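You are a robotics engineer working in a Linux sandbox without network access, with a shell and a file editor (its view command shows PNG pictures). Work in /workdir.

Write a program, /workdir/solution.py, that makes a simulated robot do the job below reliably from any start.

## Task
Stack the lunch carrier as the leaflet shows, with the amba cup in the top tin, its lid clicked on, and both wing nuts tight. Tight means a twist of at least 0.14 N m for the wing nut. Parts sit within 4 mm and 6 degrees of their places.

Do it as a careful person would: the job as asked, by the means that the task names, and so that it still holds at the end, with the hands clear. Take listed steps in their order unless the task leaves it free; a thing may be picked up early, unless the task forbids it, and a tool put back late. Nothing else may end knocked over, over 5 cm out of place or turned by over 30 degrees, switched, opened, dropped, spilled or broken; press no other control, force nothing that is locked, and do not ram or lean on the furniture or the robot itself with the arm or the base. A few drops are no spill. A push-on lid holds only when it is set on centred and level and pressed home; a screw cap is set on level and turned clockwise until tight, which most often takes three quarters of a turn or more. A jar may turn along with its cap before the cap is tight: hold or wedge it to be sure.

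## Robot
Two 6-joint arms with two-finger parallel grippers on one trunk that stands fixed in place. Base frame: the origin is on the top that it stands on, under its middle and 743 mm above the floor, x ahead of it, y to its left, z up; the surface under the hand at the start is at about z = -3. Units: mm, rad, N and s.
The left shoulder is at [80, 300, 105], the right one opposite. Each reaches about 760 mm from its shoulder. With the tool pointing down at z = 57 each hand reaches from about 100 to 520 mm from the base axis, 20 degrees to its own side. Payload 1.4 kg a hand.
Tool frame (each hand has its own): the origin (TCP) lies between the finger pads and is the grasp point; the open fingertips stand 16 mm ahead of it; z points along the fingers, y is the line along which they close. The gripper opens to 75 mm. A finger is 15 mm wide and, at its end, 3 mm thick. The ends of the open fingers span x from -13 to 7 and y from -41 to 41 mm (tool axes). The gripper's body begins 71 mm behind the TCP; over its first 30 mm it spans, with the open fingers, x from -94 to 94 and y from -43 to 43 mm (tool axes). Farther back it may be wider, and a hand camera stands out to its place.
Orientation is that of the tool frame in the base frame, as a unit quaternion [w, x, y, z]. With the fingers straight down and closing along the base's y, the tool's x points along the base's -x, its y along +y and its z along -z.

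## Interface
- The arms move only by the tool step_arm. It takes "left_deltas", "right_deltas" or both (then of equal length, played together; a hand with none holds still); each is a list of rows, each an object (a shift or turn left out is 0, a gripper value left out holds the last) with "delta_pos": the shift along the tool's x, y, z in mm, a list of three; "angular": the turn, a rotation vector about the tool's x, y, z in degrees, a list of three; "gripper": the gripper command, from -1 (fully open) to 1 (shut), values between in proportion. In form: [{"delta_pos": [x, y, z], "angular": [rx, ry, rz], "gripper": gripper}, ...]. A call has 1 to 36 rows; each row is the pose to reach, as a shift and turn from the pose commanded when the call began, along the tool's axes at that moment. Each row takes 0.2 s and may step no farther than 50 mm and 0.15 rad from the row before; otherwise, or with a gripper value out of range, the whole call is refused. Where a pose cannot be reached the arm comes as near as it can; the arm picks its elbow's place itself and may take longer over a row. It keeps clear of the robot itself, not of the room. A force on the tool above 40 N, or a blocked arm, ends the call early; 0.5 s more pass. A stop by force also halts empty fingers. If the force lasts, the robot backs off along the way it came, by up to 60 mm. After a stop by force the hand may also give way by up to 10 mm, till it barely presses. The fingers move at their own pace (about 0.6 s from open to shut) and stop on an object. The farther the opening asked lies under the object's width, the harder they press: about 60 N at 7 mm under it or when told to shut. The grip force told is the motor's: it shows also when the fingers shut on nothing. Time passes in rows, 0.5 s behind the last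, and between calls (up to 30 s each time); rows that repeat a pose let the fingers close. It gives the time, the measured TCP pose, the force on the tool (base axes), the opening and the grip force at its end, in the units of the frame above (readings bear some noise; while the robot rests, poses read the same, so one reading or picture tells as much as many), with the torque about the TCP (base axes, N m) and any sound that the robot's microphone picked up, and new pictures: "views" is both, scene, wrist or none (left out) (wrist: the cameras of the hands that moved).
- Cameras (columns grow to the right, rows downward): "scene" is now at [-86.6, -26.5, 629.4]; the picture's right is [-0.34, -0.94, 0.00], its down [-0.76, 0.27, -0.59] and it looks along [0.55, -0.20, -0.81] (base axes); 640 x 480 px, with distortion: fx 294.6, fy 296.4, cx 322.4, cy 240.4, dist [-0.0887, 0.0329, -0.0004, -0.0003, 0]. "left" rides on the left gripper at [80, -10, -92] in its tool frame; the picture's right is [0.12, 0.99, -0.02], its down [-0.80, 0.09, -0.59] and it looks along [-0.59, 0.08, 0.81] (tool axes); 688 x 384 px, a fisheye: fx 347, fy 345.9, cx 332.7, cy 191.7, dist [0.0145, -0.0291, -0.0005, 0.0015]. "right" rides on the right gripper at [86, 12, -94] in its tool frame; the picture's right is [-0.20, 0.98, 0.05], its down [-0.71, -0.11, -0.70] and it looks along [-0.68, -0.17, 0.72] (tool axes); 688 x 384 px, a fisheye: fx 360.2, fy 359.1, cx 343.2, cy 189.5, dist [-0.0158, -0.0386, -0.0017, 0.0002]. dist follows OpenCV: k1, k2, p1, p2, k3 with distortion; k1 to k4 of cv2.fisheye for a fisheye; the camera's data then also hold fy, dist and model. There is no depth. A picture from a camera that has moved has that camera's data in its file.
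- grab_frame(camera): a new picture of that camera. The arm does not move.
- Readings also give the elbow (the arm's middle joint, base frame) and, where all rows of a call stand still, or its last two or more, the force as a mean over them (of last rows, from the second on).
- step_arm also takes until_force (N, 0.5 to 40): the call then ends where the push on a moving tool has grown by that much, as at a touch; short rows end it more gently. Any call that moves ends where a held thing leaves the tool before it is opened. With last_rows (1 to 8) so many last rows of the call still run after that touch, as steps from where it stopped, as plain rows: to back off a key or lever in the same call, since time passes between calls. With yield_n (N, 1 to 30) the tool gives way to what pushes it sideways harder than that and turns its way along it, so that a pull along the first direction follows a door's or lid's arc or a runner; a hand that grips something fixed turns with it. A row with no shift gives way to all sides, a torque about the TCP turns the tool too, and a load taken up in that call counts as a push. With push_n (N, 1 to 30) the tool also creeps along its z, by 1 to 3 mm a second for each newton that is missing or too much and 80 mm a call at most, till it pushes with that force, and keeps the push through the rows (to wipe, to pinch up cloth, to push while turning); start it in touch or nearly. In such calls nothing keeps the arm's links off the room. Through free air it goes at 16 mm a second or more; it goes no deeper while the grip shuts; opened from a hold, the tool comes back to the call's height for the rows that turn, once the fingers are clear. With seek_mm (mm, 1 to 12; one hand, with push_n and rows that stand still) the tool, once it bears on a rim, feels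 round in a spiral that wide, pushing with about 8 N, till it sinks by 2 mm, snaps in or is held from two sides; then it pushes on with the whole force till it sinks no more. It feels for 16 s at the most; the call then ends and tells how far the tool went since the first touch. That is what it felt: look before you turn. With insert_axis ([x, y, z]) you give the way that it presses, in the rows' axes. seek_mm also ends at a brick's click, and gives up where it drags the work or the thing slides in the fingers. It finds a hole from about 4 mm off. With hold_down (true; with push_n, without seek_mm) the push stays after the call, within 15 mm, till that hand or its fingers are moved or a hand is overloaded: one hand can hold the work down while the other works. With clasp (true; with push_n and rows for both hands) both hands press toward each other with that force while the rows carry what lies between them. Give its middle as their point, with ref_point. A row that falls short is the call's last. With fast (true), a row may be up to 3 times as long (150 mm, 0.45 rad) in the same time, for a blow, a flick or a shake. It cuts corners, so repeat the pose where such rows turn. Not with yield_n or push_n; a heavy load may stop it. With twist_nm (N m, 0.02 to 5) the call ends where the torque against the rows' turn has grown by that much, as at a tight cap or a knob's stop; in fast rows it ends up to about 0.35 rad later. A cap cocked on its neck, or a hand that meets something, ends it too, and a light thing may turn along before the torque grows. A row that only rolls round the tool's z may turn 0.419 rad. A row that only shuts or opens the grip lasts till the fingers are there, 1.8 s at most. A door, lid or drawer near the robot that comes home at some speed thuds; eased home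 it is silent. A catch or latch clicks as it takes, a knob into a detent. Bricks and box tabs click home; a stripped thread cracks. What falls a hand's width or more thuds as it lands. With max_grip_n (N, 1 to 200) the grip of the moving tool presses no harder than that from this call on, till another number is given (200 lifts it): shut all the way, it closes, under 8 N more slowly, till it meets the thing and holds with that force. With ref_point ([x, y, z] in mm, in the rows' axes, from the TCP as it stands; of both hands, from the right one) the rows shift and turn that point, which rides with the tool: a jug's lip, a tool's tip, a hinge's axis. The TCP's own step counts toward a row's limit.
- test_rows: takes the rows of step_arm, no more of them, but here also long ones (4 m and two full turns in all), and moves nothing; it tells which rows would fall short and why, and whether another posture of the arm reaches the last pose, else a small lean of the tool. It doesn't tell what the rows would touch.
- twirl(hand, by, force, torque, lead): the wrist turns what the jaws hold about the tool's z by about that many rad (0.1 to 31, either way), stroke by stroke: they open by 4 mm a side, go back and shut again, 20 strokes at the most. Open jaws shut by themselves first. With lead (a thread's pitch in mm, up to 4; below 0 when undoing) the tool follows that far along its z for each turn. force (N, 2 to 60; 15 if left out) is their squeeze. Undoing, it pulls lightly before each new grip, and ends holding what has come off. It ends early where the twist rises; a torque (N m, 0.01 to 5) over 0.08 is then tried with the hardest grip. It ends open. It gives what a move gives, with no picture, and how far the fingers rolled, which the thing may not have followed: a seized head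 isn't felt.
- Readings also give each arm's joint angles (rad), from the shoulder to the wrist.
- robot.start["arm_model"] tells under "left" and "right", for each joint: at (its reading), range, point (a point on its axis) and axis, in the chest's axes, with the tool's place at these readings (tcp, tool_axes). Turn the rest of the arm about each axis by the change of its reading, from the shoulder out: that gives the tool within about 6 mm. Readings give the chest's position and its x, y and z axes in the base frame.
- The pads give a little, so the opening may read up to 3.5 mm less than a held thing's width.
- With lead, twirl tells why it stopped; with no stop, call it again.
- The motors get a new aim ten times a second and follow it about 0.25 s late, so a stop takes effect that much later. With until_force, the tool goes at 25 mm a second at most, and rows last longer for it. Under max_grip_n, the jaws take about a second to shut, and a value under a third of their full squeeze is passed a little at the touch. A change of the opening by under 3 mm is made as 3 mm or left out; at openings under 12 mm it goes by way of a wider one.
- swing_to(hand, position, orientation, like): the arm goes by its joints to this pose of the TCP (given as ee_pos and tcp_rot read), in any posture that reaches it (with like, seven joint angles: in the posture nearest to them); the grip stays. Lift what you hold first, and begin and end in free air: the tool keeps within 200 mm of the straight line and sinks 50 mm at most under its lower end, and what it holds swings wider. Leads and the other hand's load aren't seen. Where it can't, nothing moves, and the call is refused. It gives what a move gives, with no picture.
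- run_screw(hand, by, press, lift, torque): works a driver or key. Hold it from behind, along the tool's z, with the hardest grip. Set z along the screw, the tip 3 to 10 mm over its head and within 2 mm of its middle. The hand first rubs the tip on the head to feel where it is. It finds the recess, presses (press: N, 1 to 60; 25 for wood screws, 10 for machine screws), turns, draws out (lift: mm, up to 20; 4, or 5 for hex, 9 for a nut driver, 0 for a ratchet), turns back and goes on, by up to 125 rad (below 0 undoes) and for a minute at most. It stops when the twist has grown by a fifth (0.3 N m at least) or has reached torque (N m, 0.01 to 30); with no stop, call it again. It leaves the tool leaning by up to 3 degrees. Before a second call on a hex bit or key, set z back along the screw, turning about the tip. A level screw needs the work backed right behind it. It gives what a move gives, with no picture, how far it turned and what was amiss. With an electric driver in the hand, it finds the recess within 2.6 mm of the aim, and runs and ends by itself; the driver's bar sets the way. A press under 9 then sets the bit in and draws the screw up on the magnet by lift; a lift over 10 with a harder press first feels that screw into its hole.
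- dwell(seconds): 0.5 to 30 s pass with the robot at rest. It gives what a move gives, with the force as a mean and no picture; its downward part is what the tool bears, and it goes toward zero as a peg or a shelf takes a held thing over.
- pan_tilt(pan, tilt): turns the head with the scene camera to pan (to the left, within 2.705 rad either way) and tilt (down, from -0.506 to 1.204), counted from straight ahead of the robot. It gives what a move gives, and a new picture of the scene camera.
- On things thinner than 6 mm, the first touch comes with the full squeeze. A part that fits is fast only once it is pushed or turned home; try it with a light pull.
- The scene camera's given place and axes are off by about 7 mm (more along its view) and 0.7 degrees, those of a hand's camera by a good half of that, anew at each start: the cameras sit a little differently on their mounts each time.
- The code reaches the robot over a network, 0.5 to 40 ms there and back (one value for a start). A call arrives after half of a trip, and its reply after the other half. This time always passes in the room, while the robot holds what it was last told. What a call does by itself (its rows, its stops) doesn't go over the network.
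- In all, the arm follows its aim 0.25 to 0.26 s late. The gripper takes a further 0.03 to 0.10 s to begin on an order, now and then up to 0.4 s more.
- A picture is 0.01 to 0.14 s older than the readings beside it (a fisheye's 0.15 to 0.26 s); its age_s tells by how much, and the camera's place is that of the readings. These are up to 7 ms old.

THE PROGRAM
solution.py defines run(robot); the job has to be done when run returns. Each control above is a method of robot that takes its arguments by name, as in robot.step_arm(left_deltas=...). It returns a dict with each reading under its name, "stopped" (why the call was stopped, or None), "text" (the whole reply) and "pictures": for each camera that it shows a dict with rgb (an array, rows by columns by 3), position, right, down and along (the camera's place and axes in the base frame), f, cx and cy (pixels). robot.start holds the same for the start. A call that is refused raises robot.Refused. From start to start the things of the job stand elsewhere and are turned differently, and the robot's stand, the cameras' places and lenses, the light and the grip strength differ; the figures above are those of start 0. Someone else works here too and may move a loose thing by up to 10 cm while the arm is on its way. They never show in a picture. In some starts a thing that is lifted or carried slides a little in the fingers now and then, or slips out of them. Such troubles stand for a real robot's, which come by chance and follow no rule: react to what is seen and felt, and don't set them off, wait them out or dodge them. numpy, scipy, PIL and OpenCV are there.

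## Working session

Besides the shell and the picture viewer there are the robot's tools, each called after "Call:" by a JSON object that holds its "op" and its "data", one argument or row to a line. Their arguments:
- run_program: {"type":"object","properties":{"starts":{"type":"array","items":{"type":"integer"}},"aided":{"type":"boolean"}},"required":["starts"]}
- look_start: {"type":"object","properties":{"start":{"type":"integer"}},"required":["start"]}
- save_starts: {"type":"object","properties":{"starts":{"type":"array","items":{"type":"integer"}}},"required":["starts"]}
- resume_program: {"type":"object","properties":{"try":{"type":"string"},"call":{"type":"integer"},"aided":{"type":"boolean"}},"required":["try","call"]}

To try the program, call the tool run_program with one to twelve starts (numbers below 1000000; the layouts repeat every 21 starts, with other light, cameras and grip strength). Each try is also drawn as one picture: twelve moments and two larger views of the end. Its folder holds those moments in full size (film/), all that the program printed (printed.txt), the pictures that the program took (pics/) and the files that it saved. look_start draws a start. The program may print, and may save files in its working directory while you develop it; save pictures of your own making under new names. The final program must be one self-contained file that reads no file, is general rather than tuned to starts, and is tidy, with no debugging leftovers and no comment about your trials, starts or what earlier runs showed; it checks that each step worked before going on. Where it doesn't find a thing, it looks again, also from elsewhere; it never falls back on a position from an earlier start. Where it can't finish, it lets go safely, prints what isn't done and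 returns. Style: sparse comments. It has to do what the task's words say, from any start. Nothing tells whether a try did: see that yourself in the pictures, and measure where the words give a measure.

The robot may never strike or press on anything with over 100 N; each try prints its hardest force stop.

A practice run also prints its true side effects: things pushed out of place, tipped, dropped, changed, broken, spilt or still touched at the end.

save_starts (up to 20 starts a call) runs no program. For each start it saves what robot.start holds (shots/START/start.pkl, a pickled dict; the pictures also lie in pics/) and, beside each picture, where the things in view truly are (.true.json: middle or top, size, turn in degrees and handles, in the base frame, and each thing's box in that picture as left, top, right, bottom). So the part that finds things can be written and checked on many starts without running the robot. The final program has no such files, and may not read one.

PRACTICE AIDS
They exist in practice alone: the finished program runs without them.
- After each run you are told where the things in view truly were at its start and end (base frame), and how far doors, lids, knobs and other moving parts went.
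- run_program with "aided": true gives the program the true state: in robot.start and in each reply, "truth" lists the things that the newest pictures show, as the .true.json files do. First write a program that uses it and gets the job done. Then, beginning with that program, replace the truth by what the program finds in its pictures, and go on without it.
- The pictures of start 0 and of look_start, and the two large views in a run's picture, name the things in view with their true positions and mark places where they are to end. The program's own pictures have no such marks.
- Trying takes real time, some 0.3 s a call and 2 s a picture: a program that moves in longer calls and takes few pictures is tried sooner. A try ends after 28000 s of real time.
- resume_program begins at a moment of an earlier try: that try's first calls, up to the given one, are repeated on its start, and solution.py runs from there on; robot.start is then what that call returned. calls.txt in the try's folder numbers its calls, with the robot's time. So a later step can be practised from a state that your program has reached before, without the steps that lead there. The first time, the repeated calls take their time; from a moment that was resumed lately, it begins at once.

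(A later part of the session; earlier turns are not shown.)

```bash
cd /workdir; ls; ls dev src; tail -3 train_e.log; ps aux | grep -E 'train|janitor' | grep -v grep | head; df -h /tmp /workdir | tail -2; mkdir -p /tmp/data/backup; ts=$(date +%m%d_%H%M); tar czf /tmp/data/backup/code_$ts.tgz --exclude='*.npz' --exclude='*.pkl' --exclude='nets' src dev/*.py dev/*.sh; ls -la /tmp/data/backup; wc -l src/*
```

```text
dev
layouts.txt
m1.png
m2.png
nets
pics
plot_layouts.py
runs
shots
solution.py
src
start0
syn1.log
train_a.log
train_b.log
train_c.log
train_d.log
train_e.log
dev:
__pycache__
a2.py
a3.py
a4.py
a5.py
a6.py
a7.py
a8.py
allmoves.py
armfit.py
armfit2.py
armfit3.py
att.py
bias.py
brief.sh
build.py
cam.py
crop.py
cupoff.py
devlib.py
diag.py
done.py
e1.py
e2.py
e3.py
e4.py
e5.py
e6.py
e7.py
e8.py
e9.py
ed.py
edges.py
eng.py
evalnet.py
exp_close.py
exp_collect.py
exp_fric.py
fake.py
fakes.sh
feel.py
gauge.py
go_train.sh
guide.py
h.py
hand_view.py
janitor.sh
jumps.py
kin.py
label.py
lag.py
leaf.py
leaf1.png
leaf2.png
logs.py
lv.py
mech.py
mont.py
net.py
path.py
phases.py
picks.py
plot.py
rel.py
rele.py
replay.py
sfm.py
site.py.txt
slips.py
snap.py
sol.py
st.sh
surv.py
synth.py
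t1.log
t2.log
tell.py
tr.sh
train.py
troubles.sh
unpack.py
use.sh
v.py
view.py
viewgeo.py
weights.txt
weights_c.txt
weights_e1.txt
weights_e2.txt
why.py
zoom.py

src:
0_head.py
1_kin.py
2_vision.py
3_parts.py
4_world.py
5_plan.py
6_rig.py
7_grips.py
8_handling.py
9_job.py
0.18 step 10064 heat 0.604 curve 0.328 pt 2.07 cv 0.89
0.19 step 11283 heat 0.602 curve 0.330 pt 2.06 cv 0.89
0.21 step 12505 heat 0.605 curve 0.329 pt 2.07 cv 0.88
agent     8215  0.0  0.0   5408  3464 ?        S    11:17   0:00 /bin/bash ./janitor.sh
/dev/vda        252G   31G   51G  38% /
/dev/vda        252G   31G   51G  38% /
total 372
drwxr-xr-x  2 agent agent   4096 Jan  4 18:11 .
drwxr-xr-x 11 agent agent   4096 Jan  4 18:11 ..
-rw-r--r--  1 agent agent 369342 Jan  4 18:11 code_0104_1811.tgz
   12 src/0_head.py
  178 src/1_kin.py
  120 src/2_vision.py
   69 src/3_parts.py
  323 src/4_world.py
  221 src/5_plan.py
  181 src/6_rig.py
   52 src/7_grips.py
  315 src/8_handling.py
  436 src/9_job.py
 1907 total
```

```bash
cd /workdir/src; cat 0_head.py 1_kin.py 2_vision.py 3_parts.py | cut -c1-260
```

```text
"""Stacks the lunch carrier with two soft arms, guided by the head and hand cameras."""
import base64
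import lzma
from collections import namedtuple
from contextlib import contextmanager, suppress
from functools import partial

import numpy as np
from scipy.ndimage import maximum_filter
from scipy.spatial import cKDTree
from scipy.spatial.transform import Rotation

# Geometry and kinematics

SIDE = {"left": 1.0, "right": -1.0}
OTHER = {"left": "right", "right": "left"}
DOWN = np.diag([-1.0, 1.0, -1.0])
UP = np.array([0.0, 0.0, 1.0])
SHOULDER_Z, SHOULDER_OUT, UPPER_ARM, WRIST_DROP = 105.1, 20.0, 264.0, 74.0
FOREARM = np.array([245.0, 0.0, 60.0])
WRIST_IN_TOOL = np.array([-44.0, 0.0, -166.3])
JOINT_LOW = np.array([-2.58, -1.536, -1.536, -3.107, -1.536, -2.059])
JOINT_HIGH = np.array([2.58, 2.059, 1.483, -0.035, 1.536, 2.059])
LINK_MASSES = ((1.4, (0, 0, 130)), (1.0, (120, 0, 55)), (0.47, (20, 0, -55)), (0.4, (0, 0, -35)), (0.7, (-35, 0, -90)))


def norm(v):
    return np.sqrt((np.asarray(v) ** 2).sum(-1))


def wrap(angle, period=2 * np.pi):
    return (angle + period / 2) % period - period / 2


def bearing(v):
    return np.arctan2(v[..., 1], v[..., 0])


def rot(axis, angle):
    angle = np.asarray(angle, float)
    i, j = (axis + 1) % 3, (axis + 2) % 3
    m = np.zeros(angle.shape + (3, 3))
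    m[..., axis, axis] = 1
    m[..., i, i] = m[..., j, j] = np.cos(angle)
    m[..., j, i] = np.sin(angle)
    m[..., i, j] = -m[..., j, i]
    return m


def turn(vector):
    return Rotation.from_rotvec(vector.reshape(-1, 3)).as_matrix().reshape(*vector.shape, 3)


def turn_vector(r):
    return Rotation.from_matrix(r).as_rotvec()


def pose(p=(0, 0, 0), r=np.eye(3)):
    p, r = np.asarray(p, float), np.asarray(r, float)
    t = np.zeros(np.broadcast_shapes(p.shape[:-1], r.shape[:-2]) + (4, 4))
    t[..., :3, :3], t[..., :3, 3], t[..., 3, 3] = r, p, 1
    return t


def raised(height):
    return pose(np.multiply.outer(height, UP))


def spun(angle):
    return pose(r=rot(2, angle))


def inv(t):
    r = np.swapaxes(t[..., :3, :3], -1, -2)
    return pose(-(r @ t[..., :3, 3:])[..., 0], r)


def apply(t, points):
    shift = t[:3, 3] if t.ndim == 2 else t[..., None, :3, 3]
    return np.asarray(points) @ np.swapaxes(t[..., :3, :3], -1, -2) + shift


def shifted(t, step):
    """The pose moved, and turned about its own origin, along the outer axes."""
    return pose(t[..., :3, 3] + step[..., :3], turn(step[..., 3:]) @ t[..., :3, :3])


def step_between(a, b):
    spin = turn_vector(b[..., :3, :3] @ np.swapaxes(a[..., :3, :3], -1, -2))
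    return np.concatenate([b[..., :3, 3] - a[..., :3, 3], spin], -1)


def straight(a, b, mm, rad):
    step = step_between(a, b)
    count = int(max(norm(step[:3]) / mm, norm(step[3:]) / rad)) + 1
    return shifted(a, np.outer(np.arange(1, count + 1) / count, step))


def aim(heading, lean, roll=0.0):
    """Tool axes with the fingers leaning from straight down toward the heading."""
    return rot(2, heading) @ rot(1, -np.asarray(lean)) @ DOWN @ rot(2, roll)


def arm_base(hand):
    return np.array([60.0, 300.0 * SIDE[hand], SHOULDER_Z])


def nearer_hand(point):
    return "left" if point[1] > 0 else "right"


def links(hand, q):
    """Poses of the upper arm, forearm, wrist, hand and tool."""
    r = rot(2, q[..., 0])
    p = arm_base(hand) + SHOULDER_OUT * r[..., 0]
    out = []
    for axis, k, reach in ((1, 1, UP * UPPER_ARM), (1, 2, FOREARM), (1, 3, -UP * WRIST_DROP), (0, 4, UP * 0)):
        r = r @ rot(axis, q[..., k])
        out.append(pose(p, r))
        p = p + r @ reach
    r = r @ rot(2, q[..., 5]) @ DOWN
    return out + [pose(p - r @ WRIST_IN_TOOL, r)]


def fk(hand, q):
    return links(hand, q)[-1]


def ik(hand, tool):
    """Joint angles for tool poses; NaN where they are out of reach."""
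    r = tool[..., :3, :3]
    w = tool[..., :3, 3] + r @ WRIST_IN_TOOL - arm_base(hand)
    yaw = bearing(w)
    m = rot(2, -yaw) @ r @ DOWN
    pitch = wrap(np.arctan2(m[..., 0, 2], m[..., 2, 2]) + 0.8) - 0.8
    x = norm(w[..., :2]) - SHOULDER_OUT + WRIST_DROP * np.sin(pitch)
    z = w[..., 2] + WRIST_DROP * np.cos(pitch)
    fore = norm(FOREARM)
    with np.errstate(invalid="ignore"):
        bend = np.arccos((x ** 2 + z ** 2 - UPPER_ARM ** 2 - fore ** 2) / (2 * UPPER_ARM * fore))
    shoulder = np.arctan2(x, z) - np.arctan2(fore * np.sin(bend), UPPER_ARM + fore * np.cos(bend))
    elbow = bend - np.arctan2(FOREARM[0], FOREARM[2])
    return np.stack([yaw, shoulder, elbow, pitch - shoulder - elbow,
                     -np.arcsin(np.clip(m[..., 1, 2], -1, 1)), bearing(m[..., 1, 1::-1])], -1)


def joint_room(q):
    """Distance to the nearest joint stop, singular posture or fold of the wrist, in rad."""
    room = np.minimum(q - JOINT_LOW, JOINT_HIGH - q).min(-1)
    fore = q[..., 1] + q[..., 2]
    out = (SHOULDER_OUT + UPPER_ARM * np.sin(q[..., 1]) + FOREARM[0] * np.cos(fore) + FOREARM[2] * np.sin(fore)
           - WRIST_DROP * np.sin(fore + q[..., 3]))
    sideways = np.abs(q[..., 4])
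    limits = [room, (q[..., 2] + 1.1) / 2, (out - 90) / 200, 1.4 - sideways, np.maximum(-0.24 - q[..., 3], 1.05 - sideways)]
    return np.nan_to_num(np.min(limits, 0), nan=-1.0)


def joint_lines(hand, frames):
    """Directions of the six joint axes and a point on each."""
    pitch, wrist = frames[0][..., :3, 1], frames[3]
    axes = [np.broadcast_to(UP, pitch.shape), pitch, pitch, pitch, wrist[..., :3, 0], wrist[..., :3, 2]]
    points = [np.broadcast_to(arm_base(hand), pitch.shape)] + [frames[i][..., :3, 3] for i in (0, 1, 2, 3, 3)]
    return np.stack(axes, -2), np.stack(points, -2)


def jacobian(hand, q, point):
    axes, points = joint_lines(hand, links(hand, q))
    return np.hstack([np.cross(axes, point - points), axes]).T


def gravity(hand, q, load):
    """Joint torques from the arm's own weight, and from a load (mass, place in the tool), in N m."""
    frames = links(hand, q)
    axes, points = joint_lines(hand, frames)

    def torque(link, mass, place):
        centre = frames[link][..., :3, :3] @ np.asarray(place, float) + frames[link][..., :3, 3]
        about = (np.cross(centre[..., None, :] - points, -9.81e-3 * mass * UP) * axes).sum(-1)
        return about * (np.arange(6) <= link + 1)

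    return sum(torque(i, *link) for i, link in enumerate(LINK_MASSES)), torque(4, *load)


def read_joints(hand, reply):
    a, s = reply[hand + "_joint angles"], SIDE[hand]
    q = np.array([-s * a[0], a[1], a[3] - np.pi / 2, a[4] - np.pi / 2, s * (a[5] - np.pi / 2), s * a[6]])
    tip = fk(hand, q)[:3, 3]
    jac = jacobian(hand, q, tip)[:3]
    return q + jac.T @ np.linalg.solve(jac @ jac.T + 1e4 * np.eye(3), reply[hand + "_ee_pos"] - tip)

# Cameras and the detector

TINS = ("red", "green", "blue", "cream")
POINT_CLASSES = TINS + ("ear", "tip", "foot", "frame", "knob", "eye", "gripend", "grip", "cup", "cap", "well",
                        "nut", "wing", "hub", "finger", "block", "corner")
CLASSES = POINT_CLASSES + ("rim", "rod", "plate", "cuprim", "capedge", "board")


class Lens:
    def __init__(self, picture):
        self.focal = np.array([picture["f"], picture["fy"]])
        self.centre = np.array([picture["cx"], picture["cy"]])
        self.dist = picture["dist"]
        self.fisheye = picture["model"] == "fisheye"
        self.size = np.array(picture["rgb"].shape[1::-1])

    def pixel(self, p):
        k = self.dist
        if self.fisheye:
            r = norm(p[..., :2]) + 1e-9
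            angle = np.arctan2(r, p[..., 2])
            u = np.minimum(angle, 1.3) ** 2
            flat = p[..., :2] * (angle * np.polyval([*k[3::-1], 1], u) / r)[..., None]
        else:
            x, y = np.moveaxis(p[..., :2] / np.maximum(p[..., 2:], 1e-3), -1, 0)
            u = np.minimum(x * x + y * y, 4)
            g = np.polyval([k[4], k[1], k[0], 1], u)
            flat = np.stack([x * g + 2 * k[2] * x * y + k[3] * (u + 2 * x * x),
                             y * g + 2 * k[3] * x * y + k[2] * (u + 2 * y * y)], -1)
        return flat * self.focal + self.centre

    def ray(self, pixel):
        flat = (pixel - self.centre) / self.focal
        for _ in range(12):
            r = norm(flat)[..., None] + 1e-9
            angle = r if self.fisheye else np.arctan(r)
            ray = np.concatenate([flat * np.sin(angle) / r, np.cos(angle)], -1)
            flat = flat + (pixel - self.pixel(ray)) / self.focal
        return ray

    def shows(self, p, border=0):
        pixel = self.pixel(p)
        return (p[..., 2] > 0.53 * norm(p)) & ((pixel > border) & (pixel < self.size - border)).all(-1)


def camera_pose(picture):
    u, _, v = np.linalg.svd(np.stack([picture["right"], picture["down"], picture["along"]], 1))
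    return pose(picture["position"], u @ v)


class Detector:
    """A small U-Net that marks the parts' key points and outlines."""
    DOWNWARD, UPWARD = (1, 2, 2, 2, 1), (1, 1, 2)

    def __init__(self):
        data, self.layers = lzma.decompress(base64.b85decode("".join(WEIGHTS.split()))), []
        while data:
            rows, columns = map(int, np.frombuffer(data, "<u2", 2))
            step, bias = np.frombuffer(data, "<f2", 2 * columns, 4).astype(np.float32).reshape(2, -1)
            codes = np.frombuffer(data, np.int8, rows * columns, 4 + 4 * columns).reshape(rows, columns)
            self.layers.append((codes * step, bias))
            data = data[4 + (4 + rows) * columns:]

    @staticmethod
    def dense(x, layer):
        return (x.reshape(-1, x.shape[-1]) @ layer[0] + layer[1]).reshape(*x.shape[:-1], -1)

    @staticmethod
    def residual(x, layer):
        h, w, c = x.shape
        flat = np.pad(x, ((1, 2), (1, 1), (0, 0))).reshape(-1, c)
        out = sum(flat[k // 3 * (w + 2) + k % 3:][:h * (w + 2)] @ layer[0][k * c:k * c + c] for k in range(9))
        return np.maximum(x + out.reshape(h, w + 2, c)[:, :w] + layer[1], 0)

    def features(self, rgb):
        x = 2 * np.sqrt(np.pad(rgb, ((0, -rgb.shape[0] % 32), (0, -rgb.shape[1] % 32), (0, 0)))
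                        / np.float32(rgb.mean() + 5)) - 2
        x = np.lib.stride_tricks.sliding_window_view(np.pad(x, ((1, 1), (1, 1), (0, 0)), "edge"), (4, 4, 3))
        x = x[::2, ::2].reshape(len(x) // 2 + 1, -1, 48)
        layers, skips = iter(self.layers), []
        for level, depth in enumerate(self.DOWNWARD):
            if level:
                h, w, c = x.shape
                x = x.reshape(h // 2, 2, w // 2, -1).swapaxes(1, 2).reshape(h // 2, w // 2, -1)
            x = np.maximum(self.dense(x, next(layers)), 0)
            for _ in range(depth):
                x = self.residual(x, next(layers))
            skips.append(x)
        for skip, depth in zip(skips[-2::-1], self.UPWARD):
            x = self.dense(x, next(layers)).reshape(*x.shape[:2], 2, -1).swapaxes(1, 2).reshape(skip.shape)
            x = np.maximum(x + skip, 0)
            for _ in range(depth):
                x = self.residual(x, next(layers))
        return np.maximum(self.dense(x, next(layers)), 0)

    def __call__(self, rgb, upside_down):
        """Rows of class, column, row, score and spread in pixels."""
        features = self.features(rgb[::-1, ::-1] if upside_down else rgb)
        heat = 1 / (1 + np.exp(-np.clip(self.dense(features, self.layers[-2]), -20, 20)))
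        row, column, kind = np.nonzero(heat > 0.15)
        if not len(row):
            return np.zeros((0, 5))
        vote = self.dense(features[row, column], self.layers[-1]).reshape(len(row), -1, 3)[np.arange(len(row)), kind]
        pixel = np.c_[column, row] * 4 + 1.5 + 3 * vote[:, :2]
        if upside_down:
            pixel = np.array(rgb.shape[1::-1]) - 1 - pixel
        score, spread = heat[row, column, kind], np.exp(vote[:, 2])
        votes = np.c_[kind, pixel, score, spread]
        on_curve = kind >= len(POINT_CLASSES)
        found = [*votes[on_curve & (score > 0.5) & (norm(vote[:, :2]) < 0.6)]]
        free, family = ~on_curve, np.maximum(kind, len(TINS) - 1)
        peaks = np.nonzero(free & (score > 0.25) & (score == maximum_filter(heat, (3, 3, 1))[row, column, kind]))[0]
        for i in peaks[np.argsort(-score[peaks])]:
            if free[i]:
                near = free & (family == family[i]) & (norm(pixel - pixel[i]) < 2.5 + 1.5 * spread[i])
                centre = np.average(pixel[near], 0, (score[near] / spread[near]) ** 2)
                found.append([kind[i], *centre, score[i], spread[i]])
                free &= ~near
        return np.reshape(found, (-1, 5))

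# The parts, in mm at scale 1, with the origin in the middle of the underside

NUTS = ("nut", "second nut")
SMALL = NUTS + ("cap",)
ROD_X, ROD_TOP, PLATE_TOP = 67.0, 220.7, 6.0
TIN_RADIUS, TIN_HEIGHT, TIN_PITCH, EAR_Z, EAR_HALF = 54.7, 45.6, 42.0, 32.7, 3.2
GRIP_Z, WING_Z = 43.0, 15.0


def ring(radius, z, count=72):
    return rot(2, np.linspace(0, 2 * np.pi, count))[..., 0] * radius + UP * z


def pair(label, x, y, z):
    return [(label, (x, y, z)), (label, (-x, -y, z))]


def solid(radius, low, high, x=0.0, y=0.0, half=(0.0, 0.0), hollow=False):
    """An upright prism over a rectangle with rounded corners, or only its wall."""
    return x, y, (low + high) / 2, *half, (high - low) / 2, radius, hollow


class Part:
    def __init__(self, marks, lines, solids, mass=0.0, rest=np.eye(4)):
        self.marks, self.lines, self.solids, self.mass, self.rest = marks, lines, np.array(solids, float), mass, rest
        shell = []
        for x, y, z, a, b, c, radius, _ in self.solids:
            outline = ring(1.0, 0, 13 if max(a, b, radius) > 15 else 5)[1:]
            outline = outline * radius + np.sign(outline.round(3)) * (a, b, 0) + (x, y, z)
            shell += [outline + UP * dz for dz in np.linspace(-c, c, int(c / 15) + 2)]
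        self.shell = np.concatenate(shell)

    def distance(self, points):
        s = self.solids
        off = np.abs(points[..., None, :] - s[:, :3]) - s[:, 3:6]
        across = np.hypot(np.maximum(off[..., 0], 0), np.maximum(off[..., 1], 0)) - s[:, 6]
        across = np.where(s[:, 7] > 0, np.abs(across) - 1.5, across)
        outside = np.hypot(np.maximum(across, 0), np.maximum(off[..., 2], 0))
        return (outside + np.minimum(np.maximum(across, off[..., 2]), 0)).min(-1)


def tin(colour, food_top, extra=()):
    ears = [solid(11.5, EAR_Z - EAR_HALF, EAR_Z + EAR_HALF, x) for x in (ROD_X, -ROD_X)]
    return Part([(colour, (0, 0, TIN_HEIGHT)), *pair("ear", ROD_X, 0, EAR_Z), *extra],
                [("rim", ring(TIN_RADIUS, TIN_HEIGHT))],
                [solid(TIN_RADIUS, 0, 46, hollow=True), solid(TIN_RADIUS, 0, food_top), *ears], 0.4)


NUT = Part([("nut", (0, 0, 8)), ("hub", (0, 0, 0)), *pair("wing", 12, 0, WING_Z)], [],
           [solid(6.5, 0, 10), solid(1.7, 5, 18.4, half=(14, 0))], rest=pose((0, 8, 6.5), rot(0, np.pi / 2)))
PARTS = {
    "frame": Part([("frame", (0, 0, PLATE_TOP)), *pair("tip", ROD_X, 0, ROD_TOP), *pair("foot", ROD_X, 0, PLATE_TOP)],
                  [("plate", ring(59.7, PLATE_TOP - 0.3)),
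                   *[("rod", np.linspace((x, 0, 9), (x, 0, ROD_TOP - 2), 50)) for x in (ROD_X, -ROD_X)]],
                  [solid(60, 0, PLATE_TOP), solid(11, 0, PLATE_TOP, half=(ROD_X, 0)),
                   solid(2.8, 0, ROD_TOP, ROD_X), solid(2.8, 0, ROD_TOP, -ROD_X)], 0.4),
    "red": tin("red", 29), "green": tin("green", 29), "blue": tin("blue", 29),
    "cream": tin("cream", 14, [("well", (0, 0, 14))]),
    "cup": Part([("cup", (0, 0, 27))], [("cuprim", ring(20.2, 27, 48))], [solid(21, 0, 27)], 0.04),
    "cap": Part([("cap", (0, 0, 9.4))], [("capedge", ring(24.3, 9.2, 48))], [solid(24.5, 0, 9.4)]),
    "lid": Part([("knob", (0, 0, 30))], [("plate", ring(56, 4.6))],
                [solid(56, 0, 7), solid(36, 0, 13), solid(13, 0, 30)], 0.12),
    "handle": Part([("grip", (0, 0, GRIP_Z)), *pair("eye", ROD_X, 0, 3.2), *pair("gripend", 0, 32, GRIP_Z)], [],
                   [solid(11, 0, 6, half=(ROD_X, 0)), solid(7, 0, 6, half=(0, 41)), solid(3, 0, 46, y=42),
                    solid(3, 0, 46, y=-42), solid(8, 35, 51, half=(0, 26))], 0.1),
    NUTS[0]: NUT, NUTS[1]: NUT,
    "block": Part(pair("block", 44, 0, 16), [], [solid(4, 0, 22, half=(52, 18)), solid(4, 0, 45, half=(52, 9))]),
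}
```

```bash
cd /workdir/src; cat 4_world.py
```

```text
# What is where: one Kalman filter over the arms' errors, the cameras' mounts and the parts

def spread(mm, rad):
    return np.r_[np.broadcast_to(mm, 3), np.broadcast_to(rad, 3)]


def on_table(mm, rad):
    return spread((mm, mm, 0.2), (0.003, 0.003, rad))


class World:
    ARM_PRIOR = {
        "offset": ((0, 8, 4, 0, 0, 0), (7, 14, 13, 45, 40, 40)),
        "flex": ((0, 0.6, 0.3, 6, 17, 10), (0.1, 0.8, 1.5, 5, 7, 10)),
        "play": ((2.3, 0.8, 0.6, 1.3, 1.5, 1.7), (1, 0.8, 0.8, 1, 1, 1.2)),
        "drift": (0, (2, 2, 2, 4, 4, 4)),
    }
    PLAY = 0.004

    def __init__(self, start):
        self.detect = Detector()
        self.lens = {name: Lens(picture) for name, picture in start["pictures"].items()}
        self.q = {hand: read_joints(hand, start) for hand in SIDE}
        self.gap = {hand: start[hand + "_finger_gap"] for hand in SIDE}
        self.slack = {hand: np.zeros(6) for hand in SIDE}
        self.mount = {hand: inv(fk(hand, self.q[hand])) @ camera_pose(start["pictures"][hand]) for hand in SIDE}
        self.head = camera_pose(start["pictures"]["scene"])
        self.parent, self.local, self.board_points = {}, {}, np.zeros((0, 3))
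        blocks = {"scale": (0.97, [0.035]), "table": (-4, [5]),
                  "head": (0, spread(6, 0.012)), "shake": (0, spread(1, 0.003))}
        for hand in SIDE:
            blocks[hand, "mount"] = 0, spread((3, 3, 6), 0.007)
            blocks[hand, "base"] = 0, spread(20, (0.012, 0.025, 0.002))
            for name, (mean, sigma) in self.ARM_PRIOR.items():
                blocks[hand, name] = np.multiply(mean, 1e-3), np.multiply(sigma, 1e-3)
        blocks.update({name: (0, np.ones(6)) for name in PARTS})
        ends = np.cumsum([len(sigma) for _, sigma in blocks.values()])
        self.slot = {name: slice(end - len(block[1]), end) for (name, block), end in zip(blocks.items(), ends)}
        self.x = np.concatenate([np.broadcast_to(mean, len(sigma)) for mean, sigma in blocks.values()])
        self.cov = np.diag(np.concatenate([sigma for _, sigma in blocks.values()]) ** 2)
        for hand in SIDE:
            self.trust_reading(hand)

    def trust_reading(self, hand):
        """Low in front of its shoulder a hand is within millimetres of its reading, whatever the joints' errors."""
        spots = np.array([(300, 300, 30), (500, 300, 30), (400, 100, 30), (400, 500, 30)]) * (1, SIDE[hand], 1)
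        tries = np.vstack([self.x, self.x + 1e-5 * np.eye(len(self.x))])
        miss = (self.tool(hand, ik(hand, pose(spots, DOWN)), tries[:, None])[..., :3, 3] - spots).reshape(len(tries), -1)
        jac = (miss[1:] - miss[0]).T / 1e-5
        gain = self.cov @ jac.T @ np.linalg.inv(jac @ self.cov @ jac.T + np.diag(np.square([2.5] * 6 + [15, 30, 3] * 2)))
        self.x, self.cov = self.x - gain @ miss[0], self.cov - gain @ jac @ self.cov

    @property
    def scale(self):
        return self.x[self.slot["scale"]][0]

    @property
    def table(self):
        return self.x[self.slot["table"]][0]

    def held(self, hand):
        return next((name for name, parent in self.parent.items() if parent == hand), None)

    def load(self, hand):
        name = self.held(hand)
        return (PARTS[name].mass, apply(self.local[name], 20 * UP)) if name else (0.0, UP)

    def joint_error(self, hand, q, x=None):
        x = self.x if x is None else x
        offset, flex, play, drift = (x[..., self.slot[hand, name]] for name in self.ARM_PRIOR)
        return offset + flex * sum(gravity(hand, q, self.load(hand))) + play * self.slack[hand] + drift

    def stand(self, hand, x=None):
        """How the whole arm lies off its supposed place."""
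        x = self.x if x is None else x
        return shifted(pose(arm_base(hand)), x[..., self.slot[hand, "base"]]) @ pose(-arm_base(hand))

    def tool(self, hand, q, x=None):
        return self.stand(hand, x) @ fk(hand, q + self.joint_error(hand, q, x))

    def joints(self, hand, tool):
        """The readings at which the tool truly stands at these poses."""
        q = ik(hand, inv(self.stand(hand)) @ tool)
        return q - self.joint_error(hand, q)

    def jacobian(self, hand, point):
        q = self.q[hand]
        return jacobian(hand, q + self.joint_error(hand, q), apply(inv(self.stand(hand)), point))

    def pose(self, name, x=None):
        x = self.x if x is None else x
        if name == "table":
            return raised(x[..., self.slot[name]][..., 0])
        if name in SIDE:
            return self.tool(name, self.q[name], x)
        return self.pose(self.parent[name], x) @ shifted(self.local[name], x[..., self.slot[name]])

    def relative(self, name, to):
        return inv(self.pose(to)) @ self.pose(name)

    def camera(self, name, x=None):
        x = self.x if x is None else x
        if name == "scene":
            return self.head @ shifted(pose(), x[..., self.slot["head"]] + x[..., self.slot["shake"]])
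        return self.pose(name, x) @ self.mount[name] @ shifted(pose(), x[..., self.slot[name, "mount"]])

    def fade(self, block, keep, sigma):
        slot = self.slot[block]
        self.x[slot] *= keep
        self.cov[slot] *= np.reshape(keep, (-1, 1))
        self.cov[:, slot] *= keep
        self.cov[slot, slot] += np.diag(np.square(sigma))

    def put(self, name, parent, local, sigma):
        self.parent[name], self.local[name] = parent, local
        self.fade(name, 0.0, sigma)

    def attach(self, name, parent, sigma):
        self.put(name, parent, self.relative(name, parent), sigma)

    def thread(self, name):
        """Take the nut to sit square on its rod, at about the height and turn believed."""
        nut = self.relative(name, "frame")
        place = pose((np.sign(nut[0, 3]) * ROD_X * self.scale, 0, nut[2, 3]), rot(2, bearing(nut[:3, 0])))
        self.put(name, "frame", place, spread((0.2, 0.2, 1), (0.01, 0.01, 0.3)))

    def on_cap(self, point):
        return self.parent.get("cap") == "table" and norm(point[:2] - self.pose("cap")[:2, 3]) < 29

    def lay(self, name, place, yaw, mm, rad):
        """Take the part to rest on the table, or a nut on the cap."""
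        height = 9 * self.scale if name in NUTS and self.on_cap(place) else 0
        local = pose((*place[:2], height), rot(2, yaw)) @ PARTS[name].rest
        sigma = on_table(mm, rad) + (spread((0, 0, 3), (0.1, 0.1, 0)) if name in NUTS + ("block",) else 0)
        self.put(name, "table", local, sigma)
        if not height and any(self.gap_between(name, other) < 2 for other in self.parent
                              if other != name and self.parent[other] == "table"):
            self.doubt(name, spread((0, 0, 12), (0.25, 0.25, 0)))

    def gap_between(self, name, other):
        return PARTS[other].distance(apply(self.relative(name, other), PARTS[name].shell * self.scale) / self.scale).min()

    def settle(self, name, mm, rad):
        flat = self.pose(name) @ inv(PARTS[name].rest)
        self.lay(name, flat[:3, 3], bearing(flat[:3, 0]), mm, rad)

    @contextmanager
    def supposing(self):
        saved = self.x.copy(), self.cov.copy(), dict(self.parent), dict(self.local)
        yield
        self.x, self.cov, self.parent, self.local = saved

    def doubt(self, name, sigma):
        self.fade(name, 1.0, sigma)

    def forget(self, name):
        self.parent.pop(name, None)

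    def read(self, reply):
        for hand in SIDE:
            q = read_joints(hand, reply)
            step, self.q[hand], self.gap[hand] = q - self.q[hand], q, reply[hand + "_finger_gap"]
            self.slack[hand] = np.clip(self.slack[hand] - step / self.PLAY, -1, 1)
            keep = np.exp(-np.abs(step) / 0.6 - min(norm(step) * 5, 0.06))
            self.fade((hand, "drift"), keep, np.multiply(self.ARM_PRIOR["drift"][1], 1e-3) * np.sqrt(1 - keep ** 2))

    def model(self):
        """Owner, class, place and outline number of everything that a picture may show."""
        rows = []
        for hand in SIDE:
            rows += [(hand, "finger", (1, s * (self.gap[hand] / 2 + 1.3), 15.5), -1) for s in (1, -1)]
        for name in self.parent:
            rows += [(name, label, point, -1) for label, point in PARTS[name].marks]
            for label, line in PARTS[name].lines:
                rows += [(name, label, point, len(rows)) for point in line]
        owner, label, place, outline = zip(*rows)
        return np.array(owner), np.array([CLASSES.index(c) for c in label]), np.array(place), np.array(outline)

    def project(self, camera, owner, place, x):
        """Pixels, their derivatives by the state, pixels per mm, and which lie ahead of the camera."""
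        tries = np.vstack([x, x + 1e-5 * np.eye(len(x))])
        view, points = inv(self.camera(camera, tries)), np.zeros((len(tries), len(place), 3))
        for name in set(owner.tolist()):
            size = 1.0 if name in SIDE else tries[:, self.slot["scale"], None]
            points[:, owner == name] = apply(view @ self.pose(name, tries), place[owner == name] * size)
        lens, at = self.lens[camera], points[0]
        pixel = lens.pixel(at)
        slope = np.stack([lens.pixel(at + d) - pixel for d in 1e-3 * np.eye(3)], -1) / 1e-3
        jac = slope @ (points[1:] - at).transpose(1, 2, 0) / 1e-5
        return pixel, jac, lens.focal[0] / norm(at), lens.shows(at, -60)

    def drop_ray(self, camera, pixel, height):
        eye = self.camera(camera)
        ray = self.lens[camera].ray(pixel) @ eye[:3, :3].T
        return eye[:3, 3] + ray * (self.table + height * self.scale - eye[2, 3]) / np.minimum(ray[..., 2:], -1e-3)

    def match_points(self, camera, found):
        """Pair key points with detections, the surest first; also the state that they suggest."""
        owner, label, place, outline = self.model()
        marks = np.nonzero(outline < 0)[0]
        pixel, jac, zoom, ahead = self.project(camera, owner[marks], place[marks], self.x)
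        i, j = np.nonzero((label[marks, None] == found[:, 0]) & ahead[:, None])
        shift, cov, pairs = np.zeros(len(self.x)), self.cov, []
        while len(i):
            miss = found[j, 1:3] - pixel[i] - jac[i] @ shift
            noise = 2 * point_noise(found[j], zoom[i])[:, None, None] ** 2 * np.eye(2)
            scatter = ((jac.reshape(-1, len(shift)) @ cov).reshape(jac.shape) @ jac.swapaxes(1, 2))[i] + noise
            far = (miss * np.linalg.solve(scatter, miss[..., None])[..., 0]).sum(-1)
            like = found[j, 3] ** 2 * (1 + far / 8) ** -5 / np.sqrt(np.linalg.det(scatter))
            share = like / (np.bincount(i, like)[i] + np.bincount(j, like)[j] - like + 2e-5)
            best = np.argmax(np.where(far < 20, share, 0))
            if far[best] >= 20 or share[best] < 0.55:
                break
            gain = cov @ jac[i[best]].T @ np.linalg.inv(scatter[best])
            shift, cov = shift + gain @ miss[best], cov - gain @ jac[i[best]] @ cov
            pairs.append((marks[i[best]], j[best]))
            rest = (i != i[best]) & (j != j[best])
            i, j = i[rest], j[rest]
        return np.array(pairs, int).reshape(-1, 2), self.x + shift, cov

    def reconsider(self, camera, found):
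        """Allow that an arm, a held part or the frame has jumped, if that explains the picture clearly better."""
        def explained():
            return found[self.match_points(camera, found)[0][:, 1], 3].sum()

        suspects = [(name, spread(8, 0.25)) for name, parent in self.parent.items() if parent in SIDE]
        suspects += [((camera, "drift"), np.full(6, 0.02))] * (camera in SIDE)
        suspects += [("frame", on_table(40, 0.3))] * ("frame" in self.parent.values())
        best = explained() + 1.5, None
        for suspect in suspects:
            if best[0] < found[found[:, 0] < len(POINT_CLASSES), 3].sum():
                with self.supposing():
                    self.doubt(*suspect)
                    best = max(best, (explained(), suspect), key=lambda pair: pair[0])
        if best[1]:
            self.doubt(*best[1])

    def discover(self, camera, found):
        """Put loose parts where the picture shows them, if that explains it clearly better."""
        pairs = self.match_points(camera, found)[0]
        taken = np.full(len(found), "", object)
        taken[pairs[:, 1]] = self.model()[0][pairs[:, 0]]
        lens, eye = self.lens[camera], self.camera(camera)
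        yaws = np.arange(0, 2 * np.pi, 0.07)
        for name in sorted(PARTS, key=self.parent.__contains__):
            if self.parent.get(name, "table") != "table" or name in self.parent.values():
                continue
            labels = np.array([CLASSES.index(c) for c, _ in PARTS[name].marks])
            shape = apply(PARTS[name].rest, [p for _, p in PARTS[name].marks]) * self.scale
            score = found[:, 3] * ((taken == "") | (taken == name))
            best = score[taken == name].sum() + 0.45, None
            for row in np.nonzero((found[:, 0] == labels[0]) & (score > 0))[0]:
                spot = self.drop_ray(camera, found[row, 1:3], shape[0, 2] / self.scale)
                far = norm(spot - eye[:3, 3])
                strayed = name in self.parent and norm(spot - self.pose(name)[:3, 3]) > 150
                if strayed or not on_the_bench(spot) or eye[2, 3] - spot[2] < 0.3 * far:
                    continue
                points = spot + apply(spun(yaws), shape - shape[0])
                miss = norm(lens.pixel(apply(inv(eye), points))[:, :, None] - found[:, 1:3])
                slop = 1.5 + (2 + 0.06 * norm(shape - shape[0])[:, None]) * lens.focal[0] / far
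                fit = (np.exp(-(miss / slop) ** 2 / 2) * score * (labels[:, None] == found[:, 0])).max(-1).sum(-1)
                if fit.max() > max(best[0], 1.2 * (score[row] < 0.45)):
                    yaw = yaws[fit.argmax()]
                    best = fit.max(), (row, spot - rot(2, yaw) @ shape[0], yaw, fit.max() - score[row] > 0.25)
            if best[1]:
                row, place, yaw, turned = best[1]
                self.lay(name, place, yaw, 15, 0.2 if turned else 0.9)
                taken[row] = name

    def see(self, camera, picture):
        """Fit the state to a picture. Gives how much of each part was recognised."""
        found = self.detect(picture["rgb"], camera in SIDE)
        if camera == "scene":
            self.head = camera_pose(picture)
            self.fade("shake", 0.0, spread(1, 0.003))
        self.reconsider(camera, found)
        self.discover(camera, found)
        pairs, x, cov = self.match_points(camera, found)
        owner, label, place, outline = self.model()
        i, j = pairs.T
        edge = found[(found[:, 0] >= len(POINT_CLASSES)) & (found[:, 0] != CLASSES.index("board"))]
        edge = edge[::len(edge) // 500 + 1]
        for _ in range(5):
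            pixel, jac, zoom, ahead = self.project(camera, owner, place, x)
            sigma = point_noise(found[j], zoom[i])
            miss = found[j, 1:3] - pixel[i]
            trust = 1 / (1 + (norm(miss) / sigma) ** 2 / 6)
            k, e, normal = match_outlines(edge, pixel, label, outline, ahead)
            gap = ((edge[e, 1:3] - pixel[k]) * normal).sum(-1)
            across = (normal[:, None] @ jac[k])[:, 0]
            blur = point_noise(edge[e], zoom[k]) ** 2
            close = np.exp(-gap ** 2 / (12 * blur + 12 * ((across @ cov) * across).sum(-1)))
            count = np.bincount(outline[k], close, len(owner))[outline[k]]
            rows = np.vstack([jac[i].reshape(-1, len(x)), across])
            weight = np.r_[np.repeat(trust / sigma ** 2, 2), close / blur * count / (30 + count ** 2 / 12)]
            cov = np.linalg.solve(np.eye(len(x)) + self.cov @ (rows.T * weight) @ rows, self.cov)
            x = self.x + cov @ (rows.T * weight) @ (np.r_[miss.ravel(), gap] + rows @ (x - self.x))
        self.x, self.cov = x, (cov + cov.T) / 2
        if camera == "scene":
            foot = self.drop_ray(camera, found[found[:, 0] == CLASSES.index("board"), 1:3], 0)
            self.board_points = np.vstack([self.board_points, foot[on_the_bench(foot)]])
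        return {name: (trust * found[j, 3])[owner[i] == name].sum() + min(close[owner[k] == name].sum() / 25, 2)
                for name in PARTS}


def on_the_bench(point):
    return (np.abs(point[..., 0] - 350) < 480) & (np.abs(point[..., 1]) < 860)


def point_noise(found, zoom):
    return np.sqrt(0.1 + found[:, 4] ** 2 + (0.3 * zoom) ** 2)


def match_outlines(edge, pixel, label, outline, ahead):
    """The nearest outline piece of its class for each edge point: piece, point and the piece's normal."""
    pieces = np.nonzero((outline[:-1] >= 0) & (outline[:-1] == outline[1:]) & ahead[:-1] & ahead[1:])[0]
    middle = (pixel[pieces] + pixel[pieces + 1]) / 2
    far, nearest = cKDTree(np.c_[label[pieces] * 1e3, middle]).query(edge[:, :3] * (1e3, 1, 1))
    points = np.nonzero(far < 40)[0]
    pieces = pieces[nearest[points]]
    along = pixel[pieces + 1] - pixel[pieces]
    return pieces, points, along[:, ::-1] * (1, -1) / (norm(along)[:, None] + 1e-9)
```

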